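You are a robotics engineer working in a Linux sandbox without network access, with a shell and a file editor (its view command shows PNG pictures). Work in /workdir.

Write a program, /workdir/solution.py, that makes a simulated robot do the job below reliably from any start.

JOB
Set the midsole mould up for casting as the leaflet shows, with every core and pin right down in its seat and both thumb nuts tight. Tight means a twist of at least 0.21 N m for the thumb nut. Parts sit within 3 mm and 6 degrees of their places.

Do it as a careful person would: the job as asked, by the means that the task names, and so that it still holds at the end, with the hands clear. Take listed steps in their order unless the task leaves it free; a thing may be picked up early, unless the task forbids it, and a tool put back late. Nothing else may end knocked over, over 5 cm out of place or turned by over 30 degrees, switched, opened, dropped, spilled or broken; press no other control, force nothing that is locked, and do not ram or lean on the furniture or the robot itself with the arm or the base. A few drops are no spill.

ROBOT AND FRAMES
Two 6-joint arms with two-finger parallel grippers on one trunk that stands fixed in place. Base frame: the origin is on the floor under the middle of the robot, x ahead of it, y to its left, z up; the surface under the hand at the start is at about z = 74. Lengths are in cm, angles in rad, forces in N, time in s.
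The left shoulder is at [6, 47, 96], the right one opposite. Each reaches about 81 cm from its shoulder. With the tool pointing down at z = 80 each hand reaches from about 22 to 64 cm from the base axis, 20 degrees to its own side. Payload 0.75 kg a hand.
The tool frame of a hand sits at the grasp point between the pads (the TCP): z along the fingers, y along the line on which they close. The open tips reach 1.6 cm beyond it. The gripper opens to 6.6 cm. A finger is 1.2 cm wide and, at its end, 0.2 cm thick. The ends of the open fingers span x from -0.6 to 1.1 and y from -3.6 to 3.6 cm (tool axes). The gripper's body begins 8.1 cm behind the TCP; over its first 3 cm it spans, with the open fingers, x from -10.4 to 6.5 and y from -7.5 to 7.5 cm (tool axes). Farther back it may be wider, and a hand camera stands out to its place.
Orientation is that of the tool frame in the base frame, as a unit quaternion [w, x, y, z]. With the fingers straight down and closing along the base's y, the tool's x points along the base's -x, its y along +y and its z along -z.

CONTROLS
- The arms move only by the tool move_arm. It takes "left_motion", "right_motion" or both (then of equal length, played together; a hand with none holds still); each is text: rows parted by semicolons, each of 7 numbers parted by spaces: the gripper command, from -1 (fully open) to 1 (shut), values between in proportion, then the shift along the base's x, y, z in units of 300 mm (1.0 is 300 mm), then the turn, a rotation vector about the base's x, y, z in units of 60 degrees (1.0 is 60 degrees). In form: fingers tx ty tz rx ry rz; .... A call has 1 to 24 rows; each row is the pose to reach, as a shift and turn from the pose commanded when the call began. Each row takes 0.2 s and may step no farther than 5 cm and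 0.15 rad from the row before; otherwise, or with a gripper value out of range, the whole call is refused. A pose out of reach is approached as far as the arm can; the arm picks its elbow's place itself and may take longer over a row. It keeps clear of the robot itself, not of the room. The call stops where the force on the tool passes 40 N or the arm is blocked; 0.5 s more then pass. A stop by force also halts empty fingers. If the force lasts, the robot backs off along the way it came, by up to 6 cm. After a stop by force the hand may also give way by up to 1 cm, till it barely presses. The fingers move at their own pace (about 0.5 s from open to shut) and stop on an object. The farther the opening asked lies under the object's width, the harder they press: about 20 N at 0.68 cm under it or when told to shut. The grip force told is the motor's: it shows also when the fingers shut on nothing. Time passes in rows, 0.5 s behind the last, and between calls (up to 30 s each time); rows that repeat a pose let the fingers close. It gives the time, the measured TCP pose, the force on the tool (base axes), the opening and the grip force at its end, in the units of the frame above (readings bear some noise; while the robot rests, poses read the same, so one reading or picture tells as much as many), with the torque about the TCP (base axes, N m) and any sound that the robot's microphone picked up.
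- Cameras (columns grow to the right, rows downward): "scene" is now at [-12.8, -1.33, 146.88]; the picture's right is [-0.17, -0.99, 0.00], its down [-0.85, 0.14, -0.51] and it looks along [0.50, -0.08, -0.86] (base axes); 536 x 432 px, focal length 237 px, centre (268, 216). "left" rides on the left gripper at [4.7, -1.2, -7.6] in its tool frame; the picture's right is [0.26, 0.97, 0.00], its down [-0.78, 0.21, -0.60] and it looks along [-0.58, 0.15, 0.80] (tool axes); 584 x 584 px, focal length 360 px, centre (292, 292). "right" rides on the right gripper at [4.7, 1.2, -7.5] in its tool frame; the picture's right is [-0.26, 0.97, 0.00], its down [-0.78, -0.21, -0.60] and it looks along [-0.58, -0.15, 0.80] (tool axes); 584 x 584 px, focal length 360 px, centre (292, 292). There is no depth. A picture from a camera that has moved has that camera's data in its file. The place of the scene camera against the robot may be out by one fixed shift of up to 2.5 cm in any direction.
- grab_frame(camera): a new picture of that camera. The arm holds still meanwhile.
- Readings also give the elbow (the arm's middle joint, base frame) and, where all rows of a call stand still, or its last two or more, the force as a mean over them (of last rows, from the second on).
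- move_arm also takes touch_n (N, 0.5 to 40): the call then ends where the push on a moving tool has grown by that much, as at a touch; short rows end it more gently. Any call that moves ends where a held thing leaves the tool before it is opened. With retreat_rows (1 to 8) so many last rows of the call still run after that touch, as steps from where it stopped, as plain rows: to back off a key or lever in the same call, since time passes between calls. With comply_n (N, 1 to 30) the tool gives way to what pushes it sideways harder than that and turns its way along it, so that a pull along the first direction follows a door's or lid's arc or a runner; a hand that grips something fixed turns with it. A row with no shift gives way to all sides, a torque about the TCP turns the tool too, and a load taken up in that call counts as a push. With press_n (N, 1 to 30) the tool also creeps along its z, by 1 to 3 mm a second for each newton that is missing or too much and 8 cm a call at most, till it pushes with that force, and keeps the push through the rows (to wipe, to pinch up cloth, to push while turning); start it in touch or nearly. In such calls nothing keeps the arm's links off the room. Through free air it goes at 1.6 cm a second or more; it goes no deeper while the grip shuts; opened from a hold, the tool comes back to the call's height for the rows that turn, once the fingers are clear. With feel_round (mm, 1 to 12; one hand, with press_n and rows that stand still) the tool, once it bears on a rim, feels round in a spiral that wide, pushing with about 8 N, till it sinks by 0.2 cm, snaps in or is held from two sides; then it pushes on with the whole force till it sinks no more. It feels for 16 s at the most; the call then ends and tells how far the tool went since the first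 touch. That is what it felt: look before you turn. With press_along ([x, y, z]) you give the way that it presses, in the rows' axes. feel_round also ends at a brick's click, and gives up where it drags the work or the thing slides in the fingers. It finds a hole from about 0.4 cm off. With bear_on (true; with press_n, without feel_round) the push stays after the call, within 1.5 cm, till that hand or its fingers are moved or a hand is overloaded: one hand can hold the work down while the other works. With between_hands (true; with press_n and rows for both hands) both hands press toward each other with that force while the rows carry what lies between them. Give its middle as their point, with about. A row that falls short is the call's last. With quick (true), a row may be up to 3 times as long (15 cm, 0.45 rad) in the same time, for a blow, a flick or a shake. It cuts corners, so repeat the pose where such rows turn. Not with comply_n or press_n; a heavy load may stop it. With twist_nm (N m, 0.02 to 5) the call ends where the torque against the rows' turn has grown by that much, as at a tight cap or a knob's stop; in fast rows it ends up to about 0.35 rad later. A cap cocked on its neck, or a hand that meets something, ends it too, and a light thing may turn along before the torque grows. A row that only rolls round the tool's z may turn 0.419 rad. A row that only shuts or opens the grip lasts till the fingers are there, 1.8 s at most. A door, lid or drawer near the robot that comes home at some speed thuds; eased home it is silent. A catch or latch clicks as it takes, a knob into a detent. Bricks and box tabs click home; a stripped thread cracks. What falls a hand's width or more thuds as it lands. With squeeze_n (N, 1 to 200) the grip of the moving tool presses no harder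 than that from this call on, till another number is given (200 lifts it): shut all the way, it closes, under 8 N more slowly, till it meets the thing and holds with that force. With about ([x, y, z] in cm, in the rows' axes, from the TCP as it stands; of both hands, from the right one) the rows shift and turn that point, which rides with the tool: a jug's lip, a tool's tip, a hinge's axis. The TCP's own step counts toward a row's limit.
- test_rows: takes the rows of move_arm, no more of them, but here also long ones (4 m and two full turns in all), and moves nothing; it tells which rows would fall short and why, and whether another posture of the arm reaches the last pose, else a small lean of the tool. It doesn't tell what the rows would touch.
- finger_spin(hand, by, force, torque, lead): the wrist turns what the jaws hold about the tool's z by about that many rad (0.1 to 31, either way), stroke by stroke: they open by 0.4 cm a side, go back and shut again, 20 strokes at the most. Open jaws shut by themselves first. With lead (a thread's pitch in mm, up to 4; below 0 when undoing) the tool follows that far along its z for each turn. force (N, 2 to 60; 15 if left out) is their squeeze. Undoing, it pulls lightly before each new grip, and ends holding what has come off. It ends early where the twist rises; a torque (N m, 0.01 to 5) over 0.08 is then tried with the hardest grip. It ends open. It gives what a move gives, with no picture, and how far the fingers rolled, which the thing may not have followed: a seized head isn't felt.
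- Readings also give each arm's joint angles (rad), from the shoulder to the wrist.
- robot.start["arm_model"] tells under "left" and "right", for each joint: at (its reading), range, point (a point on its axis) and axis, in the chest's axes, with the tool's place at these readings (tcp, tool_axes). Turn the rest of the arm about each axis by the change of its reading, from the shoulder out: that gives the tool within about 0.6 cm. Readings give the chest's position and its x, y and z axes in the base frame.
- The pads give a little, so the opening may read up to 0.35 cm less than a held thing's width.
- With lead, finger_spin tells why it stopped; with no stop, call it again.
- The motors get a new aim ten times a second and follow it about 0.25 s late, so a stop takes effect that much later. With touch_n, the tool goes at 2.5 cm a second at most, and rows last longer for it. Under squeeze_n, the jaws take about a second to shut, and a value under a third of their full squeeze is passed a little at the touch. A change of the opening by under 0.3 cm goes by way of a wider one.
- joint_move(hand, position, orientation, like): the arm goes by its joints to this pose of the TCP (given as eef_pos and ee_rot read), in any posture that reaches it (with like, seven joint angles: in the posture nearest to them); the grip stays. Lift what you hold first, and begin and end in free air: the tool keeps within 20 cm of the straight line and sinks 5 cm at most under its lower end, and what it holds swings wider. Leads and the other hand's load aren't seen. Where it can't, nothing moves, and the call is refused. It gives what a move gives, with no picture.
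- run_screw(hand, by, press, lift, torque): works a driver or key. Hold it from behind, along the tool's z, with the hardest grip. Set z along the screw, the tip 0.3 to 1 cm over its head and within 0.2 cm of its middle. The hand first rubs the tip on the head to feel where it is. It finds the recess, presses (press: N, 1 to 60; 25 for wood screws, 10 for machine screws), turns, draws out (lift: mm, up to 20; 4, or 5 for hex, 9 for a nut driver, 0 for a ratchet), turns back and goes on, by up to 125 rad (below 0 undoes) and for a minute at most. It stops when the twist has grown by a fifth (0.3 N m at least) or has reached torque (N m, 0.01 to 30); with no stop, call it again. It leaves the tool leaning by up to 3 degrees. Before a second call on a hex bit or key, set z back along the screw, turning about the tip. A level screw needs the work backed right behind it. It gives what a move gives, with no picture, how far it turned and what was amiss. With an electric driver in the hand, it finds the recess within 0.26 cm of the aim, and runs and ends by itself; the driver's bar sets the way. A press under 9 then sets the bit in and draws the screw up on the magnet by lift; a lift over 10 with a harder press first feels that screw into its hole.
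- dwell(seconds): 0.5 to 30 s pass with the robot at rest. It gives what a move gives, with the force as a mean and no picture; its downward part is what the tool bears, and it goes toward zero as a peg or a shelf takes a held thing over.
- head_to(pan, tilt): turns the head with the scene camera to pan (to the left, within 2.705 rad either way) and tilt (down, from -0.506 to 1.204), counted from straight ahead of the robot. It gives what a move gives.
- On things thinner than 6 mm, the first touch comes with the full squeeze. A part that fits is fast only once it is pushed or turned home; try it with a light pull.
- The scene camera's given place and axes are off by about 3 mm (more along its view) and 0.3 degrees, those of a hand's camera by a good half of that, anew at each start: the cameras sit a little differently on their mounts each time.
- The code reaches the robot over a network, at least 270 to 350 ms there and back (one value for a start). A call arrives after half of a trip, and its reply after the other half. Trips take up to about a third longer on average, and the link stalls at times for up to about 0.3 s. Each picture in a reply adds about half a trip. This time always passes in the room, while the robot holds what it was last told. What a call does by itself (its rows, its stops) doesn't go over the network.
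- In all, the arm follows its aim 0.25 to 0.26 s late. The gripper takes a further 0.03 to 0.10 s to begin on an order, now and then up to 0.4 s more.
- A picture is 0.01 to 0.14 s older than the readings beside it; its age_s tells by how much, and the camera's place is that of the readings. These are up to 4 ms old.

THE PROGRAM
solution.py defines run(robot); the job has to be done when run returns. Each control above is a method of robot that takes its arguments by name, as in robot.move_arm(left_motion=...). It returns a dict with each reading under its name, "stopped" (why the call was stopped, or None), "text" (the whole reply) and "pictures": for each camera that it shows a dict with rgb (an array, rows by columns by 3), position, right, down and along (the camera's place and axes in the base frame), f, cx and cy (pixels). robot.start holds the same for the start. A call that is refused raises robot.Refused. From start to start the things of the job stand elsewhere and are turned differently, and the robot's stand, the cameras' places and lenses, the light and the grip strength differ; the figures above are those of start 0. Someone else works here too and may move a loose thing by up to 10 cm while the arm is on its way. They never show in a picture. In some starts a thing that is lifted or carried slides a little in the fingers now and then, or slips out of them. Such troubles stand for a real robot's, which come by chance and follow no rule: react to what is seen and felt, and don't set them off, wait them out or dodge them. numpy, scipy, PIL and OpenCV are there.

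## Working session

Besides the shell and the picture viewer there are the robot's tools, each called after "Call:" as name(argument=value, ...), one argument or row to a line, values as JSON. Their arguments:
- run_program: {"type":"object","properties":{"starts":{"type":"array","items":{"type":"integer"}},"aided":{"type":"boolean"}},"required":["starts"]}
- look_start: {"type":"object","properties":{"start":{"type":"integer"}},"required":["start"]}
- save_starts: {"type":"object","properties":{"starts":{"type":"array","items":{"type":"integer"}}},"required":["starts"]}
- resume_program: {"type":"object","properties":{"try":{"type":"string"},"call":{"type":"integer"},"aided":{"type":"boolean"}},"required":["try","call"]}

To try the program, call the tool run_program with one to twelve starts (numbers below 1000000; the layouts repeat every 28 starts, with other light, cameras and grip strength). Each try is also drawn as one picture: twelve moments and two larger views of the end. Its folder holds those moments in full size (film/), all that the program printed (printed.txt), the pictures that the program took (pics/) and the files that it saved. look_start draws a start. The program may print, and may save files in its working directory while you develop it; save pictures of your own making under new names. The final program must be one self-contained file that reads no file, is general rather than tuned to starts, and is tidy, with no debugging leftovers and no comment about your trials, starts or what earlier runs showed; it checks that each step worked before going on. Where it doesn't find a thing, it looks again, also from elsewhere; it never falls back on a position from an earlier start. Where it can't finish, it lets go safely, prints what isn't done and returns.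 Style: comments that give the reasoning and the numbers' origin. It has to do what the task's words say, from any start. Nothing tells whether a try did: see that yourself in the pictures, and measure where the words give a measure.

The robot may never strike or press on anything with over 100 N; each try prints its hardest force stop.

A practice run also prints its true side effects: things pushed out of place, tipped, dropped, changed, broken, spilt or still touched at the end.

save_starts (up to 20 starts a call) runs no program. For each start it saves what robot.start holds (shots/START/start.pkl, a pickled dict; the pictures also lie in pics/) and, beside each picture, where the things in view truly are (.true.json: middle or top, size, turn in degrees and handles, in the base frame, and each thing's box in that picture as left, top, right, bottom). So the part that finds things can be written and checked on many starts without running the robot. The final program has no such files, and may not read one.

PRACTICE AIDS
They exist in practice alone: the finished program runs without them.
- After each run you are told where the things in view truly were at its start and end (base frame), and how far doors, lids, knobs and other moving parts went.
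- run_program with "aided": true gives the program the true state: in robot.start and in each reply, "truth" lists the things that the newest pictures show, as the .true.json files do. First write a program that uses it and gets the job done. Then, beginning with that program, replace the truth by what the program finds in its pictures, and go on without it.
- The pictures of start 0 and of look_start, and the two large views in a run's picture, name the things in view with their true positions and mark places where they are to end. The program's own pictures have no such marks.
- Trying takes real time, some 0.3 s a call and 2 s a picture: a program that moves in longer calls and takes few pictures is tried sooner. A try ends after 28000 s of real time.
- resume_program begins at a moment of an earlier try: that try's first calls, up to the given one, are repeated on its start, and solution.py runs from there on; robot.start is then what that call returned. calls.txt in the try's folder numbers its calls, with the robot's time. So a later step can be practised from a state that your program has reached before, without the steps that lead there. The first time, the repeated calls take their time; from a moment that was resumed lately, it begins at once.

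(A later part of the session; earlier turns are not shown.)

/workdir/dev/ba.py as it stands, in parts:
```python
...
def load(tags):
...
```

```bash
cd /workdir && cat dev/models.py dev/mould.json dev/plate.json dev/mv.py dev/e5.py; cat shots/0/pics/*scene.true.json | head -150; ls shots/0/pics runs runs/007_start0 | head -80
```

```text
from trk import *
from scipy.interpolate import CubicSpline
PINS=[(-4.9,1.9),(-4.9,-1.9),(0.8,2.2),(0.8,-2.4),(4.85,2.55),(4.85,-2.35)]
def mould0():
    q=dict(x0=-13.5,x1=13.4,y0=-5.4,y1=5.4,rg=0.62,g0x=-7.7,g0y=3.95,g1x=-7.7,g1y=-3.95,g2x=8.3,g2y=-3.95,zf=-0.8,rp=0.29,
      hx=-5.1,hy=0,ha=1.35,hb=1.15,bx=3.1,by=0,ba=1.52,bb=1.42,ax0=-2.5,ax1=0.25,ay0=-0.9,ay1=0.55,zb=-3.0,bx0=-15,bx1=15,by0=-6.5,by1=6.5,zt=-3.6)
    for i,(x,y) in enumerate(PINS): q[f'p{i}x']=x; q[f'p{i}y']=y
    return q
OUT=np.array([[-7.8,0],[-7.4,1.4],[-6.4,2.2],[-5.2,2.3],[-3,2.05],[-1,2.1],[0.5,2.5],[2.3,2.95],[4.5,2.95],[6.4,2.7],[7.6,1.9],[8,0.3],[7.7,-1.3],[6.6,-2.5],[5,-2.95],[3,-3.15],[1,-3.05],[-1.5,-2.7],[-4,-2.55],[-5.8,-2.45],[-7.2,-1.6]])
def outline(q):
    P=OUT.copy(); t=unit(np.roll(P,-1,0)-np.roll(P,1,0)); n=np.c_[-t[:,1],t[:,0]]
    return P+n*np.array([q.get(f'o{i}',0) for i in range(len(P))])[:,None]
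def mould(q):
    P=outline(q); cs=CubicSpline(np.arange(len(P)+1),np.vstack([P,P[:1]]),bc_type='periodic'); t=np.arange(0,len(P),0.25)
    T=unit(cs(t,1)); z=np.zeros(len(t))
    top=[rect(q['x0'],q['x1'],q['y0'],q['y1'],0,60,28,-1),pack(np.c_[cs(t),z],np.c_[T,z],np.c_[-T[:,1],T[:,0],z],1,0.5)]
    top+=[ring(q[f'g{i}x'],q[f'g{i}y'],0,q['rg'],n=24) for i in range(3)]
    fl=[ring(q[f'p{i}x'],q[f'p{i}y'],q['zf'],q['rp'],n=12) for i in range(6)]
    fl+=[ring(q['hx'],q['hy'],q['zf'],q['ha'],q['hb'],28),ring(q['bx'],q['by'],q['zf'],q['ba'],q['bb'],28),rect(q['ax0'],q['ax1'],q['ay0'],q['ay1'],q['zf'],8,4)]
    bot=rect(q['x0'],q['x1'],q['y0'],q['y1'],q['zb'],30,14,-1,0.5)
    base=rect(q['bx0'],q['bx1'],q['by0'],q['by1'],q['zt'],30,14,1,0.3)
    top=np.vstack(top); fl=np.vstack(fl); poly=cs(t).astype(np.float32)
    E=np.vstack([top,fl,bot,base])
    def vis(p):
        k=(0.05-fl[:,2])/(p[2]-fl[:,2]); X=fl[:,:2]+k[:,None]*(p[:2]-fl[:,:2])
        a=np.array([cv2.pointPolygonTest(poly,tuple(map(float,x)),True)>0.1 for x in X])
        return np.r_[np.ones(len(top),bool),a,((p-bot[:,:3])*bot[:,6:9]).sum(1)>2,((p-base[:,:3])*base[:,6:9]).sum(1)>1]
    return E,vis
def plate0():
    q=dict(x0=-13.2,x1=13.2,y0=-5.2,y1=5.2,rg=0.62,g0x=-7.7,g0y=3.95,g1x=-7.7,g1y=-3.95,g2x=8.3,g2y=-3.95,rp=0.3,
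      hx=-5.1,hy=0,ha=1.42,hb=1.22,bx=3.1,by=0,ba=1.6,bb=1.5,s0x=-11.6,s0y=0,s1x=11.6,s1y=0,rs=0.45,ux=6.75,uy=0.25,ru=0.5,kx0=-2.3,kx1=-1.1,ky0=-2.5,ky1=2.5,kz=2.6)
    for i,(x,y) in enumerate(PINS): q[f'p{i}x']=x; q[f'p{i}y']=y
    return q
def hits_box(P,p,lo,hi):
    d=p-P; d=np.where(np.abs(d)<1e-9,1e-9,d); a=(lo-P)/d; b=(hi-P)/d
    t0=np.minimum(a,b).max(1); t1=np.maximum(a,b).min(1); return (t0<t1)&(t1>0)
def plate(q):
    E=[rect(q['x0'],q['x1'],q['y0'],q['y1'],0,60,28,-1)]
    E+=[ring(q[f'g{i}x'],q[f'g{i}y'],0,q['rg'],n=24) for i in range(3)]
    E+=[ring(q[f'p{i}x'],q[f'p{i}y'],0,q['rp'],n=12) for i in range(6)]
    E+=[ring(q[f's{i}x'],q[f's{i}y'],0,q['rs'],n=16) for i in range(2)]
    E+=[ring(q['hx'],q['hy'],0,q['ha'],q['hb'],28),ring(q['bx'],q['by'],0,q['ba'],q['bb'],28),ring(q['ux'],q['uy'],0,q['ru'])]
    E=np.vstack(E); lo=np.array([q['kx0'],q['ky0'],0]); hi=np.array([q['kx1'],q['ky1'],q['kz']])
    k0=rect(q['kx0'],q['kx1'],q['ky0'],q['ky1'],0,10,2,1,0.5); k1=rect(q['kx0'],q['kx1'],q['ky0'],q['ky1'],q['kz'],10,2,1,0.5)
    def vis(p):
        return np.r_[~hits_box(E[:,:3],p,lo-0.15,hi+0.15),((p-k0[:,:3])*k0[:,6:9]).sum(1)>0.5,((p-k1[:,:3])*k1[:,6:9]).sum(1)<-0.5]
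    return np.vstack([E,k0,k1]),vis
{"x0": -13.508498294813878, "x1": 13.51634650130646, "y0": -5.508418832599665, "y1": 5.513274192955508, "rg": 0.6182714336825736, "g0x": -7.8, "g0y": 3.9, "g1x": -7.8, "g1y": -3.9, "g2x": 8.2, "g2y": -3.9, "zf": -0.8060025814157161, "rp": 0.2836932727002397, "hx": -5.199213235859402, "hy": -0.004765840807335588, "ha": 1.3428139983611975, "hb": 1.139697633298922, "bx": 2.899781129262011, "by": -0.005558794021975921, "ba": 1.5446234757275574, "bb": 1.4399541804058367, "ax0": -2.753322973316348, "ax1": -0.04496906364724758, "ay0": -0.955752273247531, "ay1": 0.5409306027145739, "zb": -2.97568580477906, "bx0": -15.481448288518997, "bx1": 15.00584454836497, "by0": -6.487699893538315, "by1": 6.490252116157689, "zt": -3.6964181840578307, "p0x": -4.9997531394835635, "p0y": 1.7959975713696228, "p1x": -5.003759213196561, "p1y": -1.9379656976004431, "p2x": 0.6000657980060574, "p2y": 2.1601520525197464, "p3x": 0.5976791086316227, "p3y": -2.4106371256217396, "p4x": 4.700774039331716, "p4y": 2.5303060893936613, "p5x": 4.699152917311578, "p5y": -2.3318946510679353, "o0": 0.18715333128518916, "o1": 0.13056833938701956, "o2": 0.10971136200277049, "o3": -0.33820592229698115, "o4": -0.2670013351768963, "o5": 0.08877964641938364, "o6": 0.17954056318789502, "o7": -0.03937912357108199, "o8": -0.21702640522399178, "o9": -0.28711576341783296, "o10": 0.09772151988662187, "o11": -0.016280702581674893, "o12": -0.16017265244061255, "o13": -0.11618535967616221, "o14": -0.05278635115047641, "o15": -0.021700186726548124, "o16": -0.008908368207252458, "o17": 0.03263297248762242, "o18": 0.009093844206265174, "o19": 0.019354632671706732, "o20": 0.19051190131653267}{"x0": -13.2, "x1": 13.2, "y0": -5.2, "y1": 5.2, "rg": 0.6336302139152717, "g0x": -7.786551741428664, "g0y":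 3.892712477026913, "g1x": -7.7848511505642275, "g1y": -3.896125946370751, "g2x": 8.19193199627118, "g2y": -3.8935241695055787, "rp": 0.3116245377603293, "hx": -5.186967871884856, "hy": -0.0033807276386591113, "ha": 1.4380926409972052, "hb": 1.2360779448378054, "bx": 2.9003090308139723, "by": -0.00237693188345823, "ba": 1.6340521239057426, "bb": 1.5330463166704666, "s0x": -11.581388946455256, "s0y": -0.0025232198505142083, "s1x": 11.585717885483792, "s1y": -0.0017256204438678804, "rs": 0.4689665775201723, "ux": 6.5967780979131625, "uy": 0.2967564334377476, "ru": 0.5323930518049653, "kx0": -2.4058900675222135, "kx1": -1.1785376138231276, "ky0": -2.396987549182747, "ky1": 2.3938373117548615, "kz": 2.306745067262779, "p0x": -4.988628242642846, "p0y": 1.78743055177241, "p1x": -4.988081670063826, "p1y": -1.9389915369745383, "p2x": 0.6048528402831853, "p2y": 2.151936516081667, "p3x": 0.6029708296617934, "p3y": -2.4147121163114007, "p4x": 4.698814696650422, "p4y": 2.519802050147586, "p5x": 4.698695252633386, "p5y": -2.3360939393031734}import cv2,numpy as np,sys,glob
# usage: mv.py run cols scale idx...
run=glob.glob(f'/workdir/runs/{sys.argv[1]}*')[0]; cols=int(sys.argv[2]); sc=float(sys.argv[3])
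fs=sorted(glob.glob(run+'/pics/*.png'))
if len(sys.argv)>4: fs=[f for n in sys.argv[4:] for f in fs if f.split('/')[-1].startswith(n)]
else: fs=[f for f in fs if not f.split('/')[-1].startswith('000')]
ims=[]
for f in fs:
    im=cv2.imread(f)
    if 'scene' not in f: im=im[::-1,::-1]
    im=cv2.resize(im,(int(584*sc),int(584*sc)),interpolation=cv2.INTER_AREA if sc<1 else cv2.INTER_CUBIC)
    cv2.putText(im,f.split('/')[-1][:-4],(5,15),0,0.5,(0,255,255),1); ims.append(im)
while len(ims)%cols: ims.append(np.zeros_like(ims[0]))
cv2.imwrite('/workdir/view/a.png',np.vstack([np.hstack(ims[i:i+cols]) for i in range(0,len(ims),cols)]))
def run(robot):
    log=[dict(kind='start',start=robot.start)]
    L=Arm(robot,'left',log); R=Arm(robot,'right',log)
    L.go([32,25,100])
    Rl=rz(-np.pi/2)@ry(-0.92)@rz(-0.26)@DOWN
    L.go([35,14,98],Rl)
    R.go([35,-10,91],DOWN,hold=3)
    for yaw,g in [(0,-1),(0,0.6),(np.pi/2,0.6),(np.pi/2,-1),(np.pi*0.99,-1)]:
        R.go(R=rz(yaw)@DOWN,g=g,hold=4); L.last=R.last; L.snap('grip')
    R.go([35,-10,97],rz(np.pi/2)@DOWN,g=0.6,hold=4); L.last=R.last; L.snap('grip')
    R.go(R=DOWN,hold=4); L.last=R.last; L.snap('grip')
    for g in np.arange(-1,1.01,0.2):
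        o=R.go(g=g,hold=4); print(round(g,2),o['right_width'],o['right_gripper_force'])
    pickle.dump(log,open('log.pkl','wb'))
{"time_s": 0.0, "things": [{"name": "core pin", "centre": [46.8, -28.4, 76.0], "size": [1.3, 1.3, 3.4], "yaw": -90.0, "tilt": 0, "foot_top_z": [74.2, 77.7]}, {"name": "core pin", "centre": [46.8, -32.2, 76.0], "size": [1.3, 1.3, 3.4], "yaw": -90.0, "tilt": 0, "foot_top_z": [74.2, 77.7]}, {"name": "core pin", "centre": [51.2, -32.2, 76.0], "size": [1.3, 1.3, 3.4], "yaw": -90.0, "tilt": 0, "foot_top_z": [74.2, 77.7]}, {"name": "core pin", "centre": [46.8, -36.0, 76.0], "size": [1.3, 1.3, 3.4], "yaw": -90.0, "tilt": 0, "foot_top_z": [74.2, 77.7]}, {"name": "core pin", "centre": [51.2, -36.0, 76.0], "size": [1.3, 1.3, 3.4], "yaw": -90.0, "tilt": 0, "foot_top_z": [74.2, 77.7]}, {"name": "sprue bush", "centre": [40.3, -30.7, 75.1], "size": [2.2, 2.2, 2.2], "yaw": -110.0, "tilt": 0, "foot_top_z": [74.0, 76.2], "box": [317, 179, 323, 186]}, {"name": "guide pin", "centre": [51.2, -39.8, 77.0], "size": [1.2, 1.2, 4.4], "yaw": -90.0, "tilt": 0, "foot_top_z": [74.8, 79.2]}, {"name": "guide pin", "centre": [46.8, -43.6, 77.0], "size": [1.2, 1.2, 4.4], "yaw": -90.0, "tilt": 0, "foot_top_z": [74.8, 79.2]}, {"name": "guide pin", "centre": [51.2, -43.6, 77.0], "size": [1.2, 1.2, 4.4], "yaw": -90.0, "tilt": 0, "foot_top_z": [74.8, 79.2]}, {"name": "heel core", "centre": [32.1, -17.2, 75.1], "size": [2.6, 2.2, 2.2], "yaw": -75.0, "tilt": 0, "foot_top_z": [74.0, 76.2], "box": [285, 202, 293, 210]}, {"name": "ball core", "centre": [29.8, -25.6, 75.1], "size": [2.9, 2.7, 2.2], "yaw": 146.0, "tilt": 0, "foot_top_z": [74.0, 76.2], "box": [309, 203, 318, 213]}, {"name": "arch core", "centre": [33.1, -33.8, 74.6], "size": [2.6, 1.4, 1.3], "yaw": -19.0, "tilt": 0, "foot_top_z":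 [74.0, 75.3], "box": [331, 194, 335, 202]}, {"name": "cover plate", "centre": [34.4, 0.7, 75.6], "size": [26.4, 10.4, 3.2], "yaw": -92.0, "tilt": 0, "foot_top_z": [74.0, 77.2], "box": [200, 193, 277, 227]}, {"name": "thumb nut", "centre": [42.1, 20.4, 74.7], "size": [3.0, 3.0, 1.5], "yaw": 68.0, "tilt": 0, "foot_top_z": [74.0, 75.5], "box": [177, 194, 186, 202]}, {"name": "thumb nut", "centre": [54.2, 16.9, 74.7], "size": [3.0, 3.0, 1.5], "yaw": 123.0, "tilt": 0, "foot_top_z": [74.0, 75.5], "box": [187, 168, 195, 175]}]}runs:
002_start1
004_start0
005_start0
006_start0
006_start1
007_start0
007_start11
007_start4
008_start11

runs/007_start0:
calls.txt
film
film.png
log.pkl
pics
printed.txt
solution.py

shots/0/pics:
000_left.json
000_left.png
000_left.true.json
000_right.json
000_right.png
000_right.true.json
000_scene.json
000_scene.png
000_scene.true.json
```

View /workdir/start0/pics/000_scene.png

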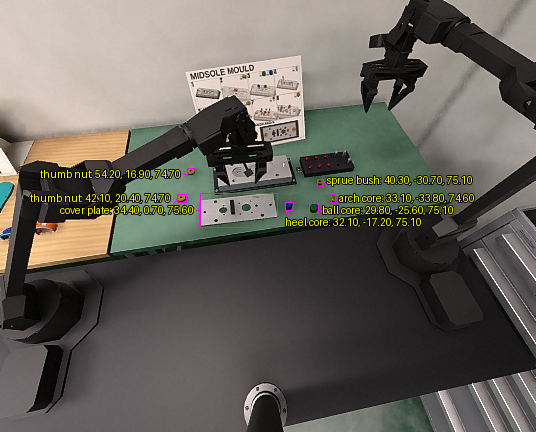

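```bash
cd /workdir && python3 -c "
import pickle,numpy as np
np.set_printoptions(precision=4,suppress=True,linewidth=200)
for n in (0,11):
  s=pickle.load(open(f'shots/{n}/start.pkl','rb'))
  print([k for k in s])
  for side in ('left','right'):
    m=s['arm_model'][side]
    for k in m: print(side,k,np.array(m[k]).tolist() if not isinstance(m[k],str) else m[k])
  print(s['chest position'],s['chest axes'])
  break
"; cat dev/er3.py dev/er2.py; cat runs/007_start0/solution.py | tail -40
```

```text
['stopped', 'text', 't', 'left_eef_pos', 'left_ee_rot', 'left_ft_force', 'left_ft_torque', 'left_width', 'left_gripper_force', 'left_joint angles', 'left_elbow', 'right_eef_pos', 'right_ee_rot', 'right_ft_force', 'right_ft_torque', 'right_width', 'right_gripper_force', 'right_joint angles', 'right_elbow', 'chest position', 'chest axes', 'head pan, tilt', 'pictures', 'arm_model']
left at [1.13953, 0.74351, 0.0, 0.72763, 0.00017, 1.68913, 1.13132]
left range [[-3.05433, 3.05433], [-1.81514, 1.22173], [0.0, 0.0], [0.03491, 3.10669], [-3.05433, 3.05433], [-1.8326, 2.19911], [-3.05433, 3.05433]]
left point [[6.0, 47.0, -4.81], [6.0, 47.0, 0.0], [6.0, 47.0, 0.0], [16.32, 24.57, 18.05], [24.64, 6.49, 20.04], [28.8, -2.55, 21.03], [28.72, -2.37, 10.56]]
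left axis [[0.0, 0.0, -1.0], [0.9084, 0.4181, 0.0], [0.0, 0.0, 0.0], [0.9084, 0.4181, 0.0], [-0.416, 0.9039, -0.0994], [0.9084, 0.418, -0.0002], [0.008, -0.0169, 0.9998]]
left slides [False, False, False, False, False, False, False]
left tcp [28.65, -2.21, 1.06]
left tool_axes [[-0.9999, 0.0074, 0.0074], [0.0075, 0.9998, 0.0168], [-0.0072, 0.0169, -0.9998]]
right at [0.17349, -0.02478, 0.0, 1.59959, -0.00244, 1.58144, 0.17104]
right range [[-3.05433, 3.05433], [-1.81514, 1.22173], [0.0, 0.0], [0.03491, 3.10669], [-3.05433, 3.05433], [-1.8326, 2.19911], [-3.05433, 3.05433]]
right point [[6.0, -47.0, -4.8], [6.0, -47.0, 0.0], [6.0, -47.0, 0.0], [11.13, -46.1, 30.14], [30.83, -42.65, 30.06], [40.68, -40.92, 30.02], [40.54, -40.98, 19.54]]
right axis [[0.0, 0.0, 1.0], [-0.1725, 0.985, 0.0], [0.0, 0.0, 0.0], [-0.1725, 0.985, 0.0], [0.985, 0.1725, -0.0041], [-0.1726, 0.985, -0.0025], [-0.014, -0.005, -0.9999]]
right slides [False, False, False, False, False, False, False]
right tcp [40.41, -41.02, 10.04]
right tool_axes [[-0.9999, -0.0016, 0.0132], [-0.0016, 1.0, -0.0049], [-0.0132, -0.005, -0.9999]]
[-0.0, 0.0, 95.99] [[1.0, -0.0002, 0.0], [0.0002, 1.0, 0.0], [0.0, 0.0, 1.0]]
from ba import *
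np.set_printoptions(precision=2,suppress=True,linewidth=200)
q=json.load(open('mould.json')); E,vis=mould(q); M=np.array([49,-7,77.8])
for run in ('006_start0','006_start1'):
    log=pickle.load(open(f'../runs/{run}/log.pkl','rb')); print(run); rows=[]
    for e in log[1:]:
        if e['kind']!='pic': continue
        v=View(e['pic']); R,p,inl,fr,I=track(v,RM.T@v.R,RM.T@(v.p-M),lambda p:E[vis(p)])
        Rw=RM@R; pw=RM@p+M; dR=Rw@v.R.T; pt=v.p+v.R@[0,-0.6,10.4]
        rows.append(np.r_[(pw+dR@(pt-v.p)-pt)*10,rotv(dR)*1000]); e['r']=rows[-1]
    m=np.mean(rows,0); print('mean',m)
    for k in range(6): print(k,' | '.join(str((rows[4*k+i]-m).round(1)) for i in range(4)))
from ba import *
np.set_printoptions(precision=2,suppress=True,linewidth=200)
out=pickle.load(open('err.pkl','rb'))
st=pickle.load(open('../shots/0/start.pkl','rb'))
B=np.kron(np.eye(2),RM)
for k in sorted({(o['run'],o['side']) for o in out}):
    O=[o for o in out if (o['run'],o['side'])==k]; ch=Chain(st,k[1])
    A=[];Y=[];Ws=[]
    for o in O:
        p,R,Jm=ch.fk(o['q']); Jc=Jm.copy(); Jc[:3]+=np.cross(Jm[3:].T,o['p0']-p).T
        a=np.hstack([Jc,np.kron(np.eye(2),o['R0']),np.eye(6)[:,:3]])
        y=np.r_[o['p']-o['p0'],rotv(o['R']@o['R0'].T)]
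        C=B@np.linalg.inv(o['H'])@B.T*0.3+np.diag([0.03**2]*3+[0.001**2]*3)
        A.append(a);Y.append(y);Ws.append(np.linalg.inv(C))
    P0=np.diag(1/np.array([0.04]*6+[0.2]*3+[0.003]*3+[0.03,0.03,0.3])**2)
    H=P0+sum(a.T@w@a for a,w in zip(A,Ws)); x=np.linalg.solve(H,sum(a.T@w@y for a,w,y in zip(A,Ws,Y)))
    r=np.array([y-a@x for a,y in zip(A,Y)])
    rt=np.array([e[:3]+np.cross(e[3:],o['pt']-o['p0']) for e,o in zip(r,O)])
    print(k,'dq deg',np.degrees(x[:6]),'cam',x[6:9],np.degrees(x[9:12]),'base',x[12:]); print('    res tcp',rt.std(0),'max',np.abs(rt).max(0),'rot',np.degrees(r[:,3:].std(0)), ' sd dq',np.degrees(np.sqrt(np.diag(np.linalg.inv(H)))[:6]))
        return rz(az)@ry(-t)@rz(0 if yaw is None else yaw-az)@DOWN
def run(robot):
    log=[dict(kind='start',start=robot.start)]
    L=Arm(robot,'left',log); R=Arm(robot,'right',log)
    T=robot.start['truth']; T=T['things'] if isinstance(T,dict) else T
    gp=np.array([t['centre'] for t in T if t['name']=='guide pin'])
    M=np.array([gp[:,0].max()-2.2,gp[:,1].min()+36.6])
    plate=[t['centre'] for t in T if t['name']=='cover plate'][0]
    print(M,plate)
    rng=np.random.default_rng(int(M[0]*7+plate[1]*10)%1000)
    L.go([25,35,98]); R.go([25,-40,98])
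    robot.head_to(pan=-0.15,tilt=0.8)
    log.append(dict(kind='pic',side='scene',pic=robot.grab_frame(camera='scene')['pictures']['scene'],out=None,tag=None))
    def ok(A,p,Rm):
        q,e=A.ch.ik(p,Rm,[0.7,0.5,1.4,0,0.8,0])
        return e<1e-2 and q[2]>0.55 and q[1]<1.12 and q[4]>0.25
    def views(A,n,c,sp,z,tag):
        ps=[]
        for _ in range(3000):
            p=np.array([c[0]+rng.uniform(-sp[0],sp[0]),c[1]+rng.uniform(-sp[1],sp[1]),rng.uniform(*z)])
            t=rng.uniform(0,0.7); sy=47 if A.side=='left' else -47
            az=np.arctan2(p[1]-sy,p[0]-6); yaw=az+rng.uniform(-0.7,0.7)
            p[:2]-=np.array([np.cos(az),np.sin(az)])*t*8
            Rm=A.lean(p,t,yaw)
            if ok(A,p,Rm): ps.append((p,Rm))
            if len(ps)==n: break
        for p,Rm in ps:
            A.go(p,Rm,hold=2); A.snap(tag)
        A.go(A.p*[1,1,0]+[0,0,92])
    views(R,7,M+[-2,-29],(4,7),(84,90),'rack')
    views(R,16,M+[-1,0],(4,10),(83,90),'mould')
    views(R,5,plate,(3,8),(83,90),'plate')
    R.go([30,-35,95],ry(-0.0)@DOWN)
    views(L,5,plate,(3,8),(83,90),'plate')
    views(L,8,M+[-1,8],(4,6),(83,90),'mould')
    L.go([35,25,100],ry(-0.9)@DOWN); R.go([35,-30,100],ry(-0.9)@DOWN)
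    for A in (L,R):
        for g in (-1,-0.4,0.0,0.3,0.6,1):
            A.go(g=g,hold=4); A.snap('fingers')
    pickle.dump(log,open('log.pkl','wb'))
```

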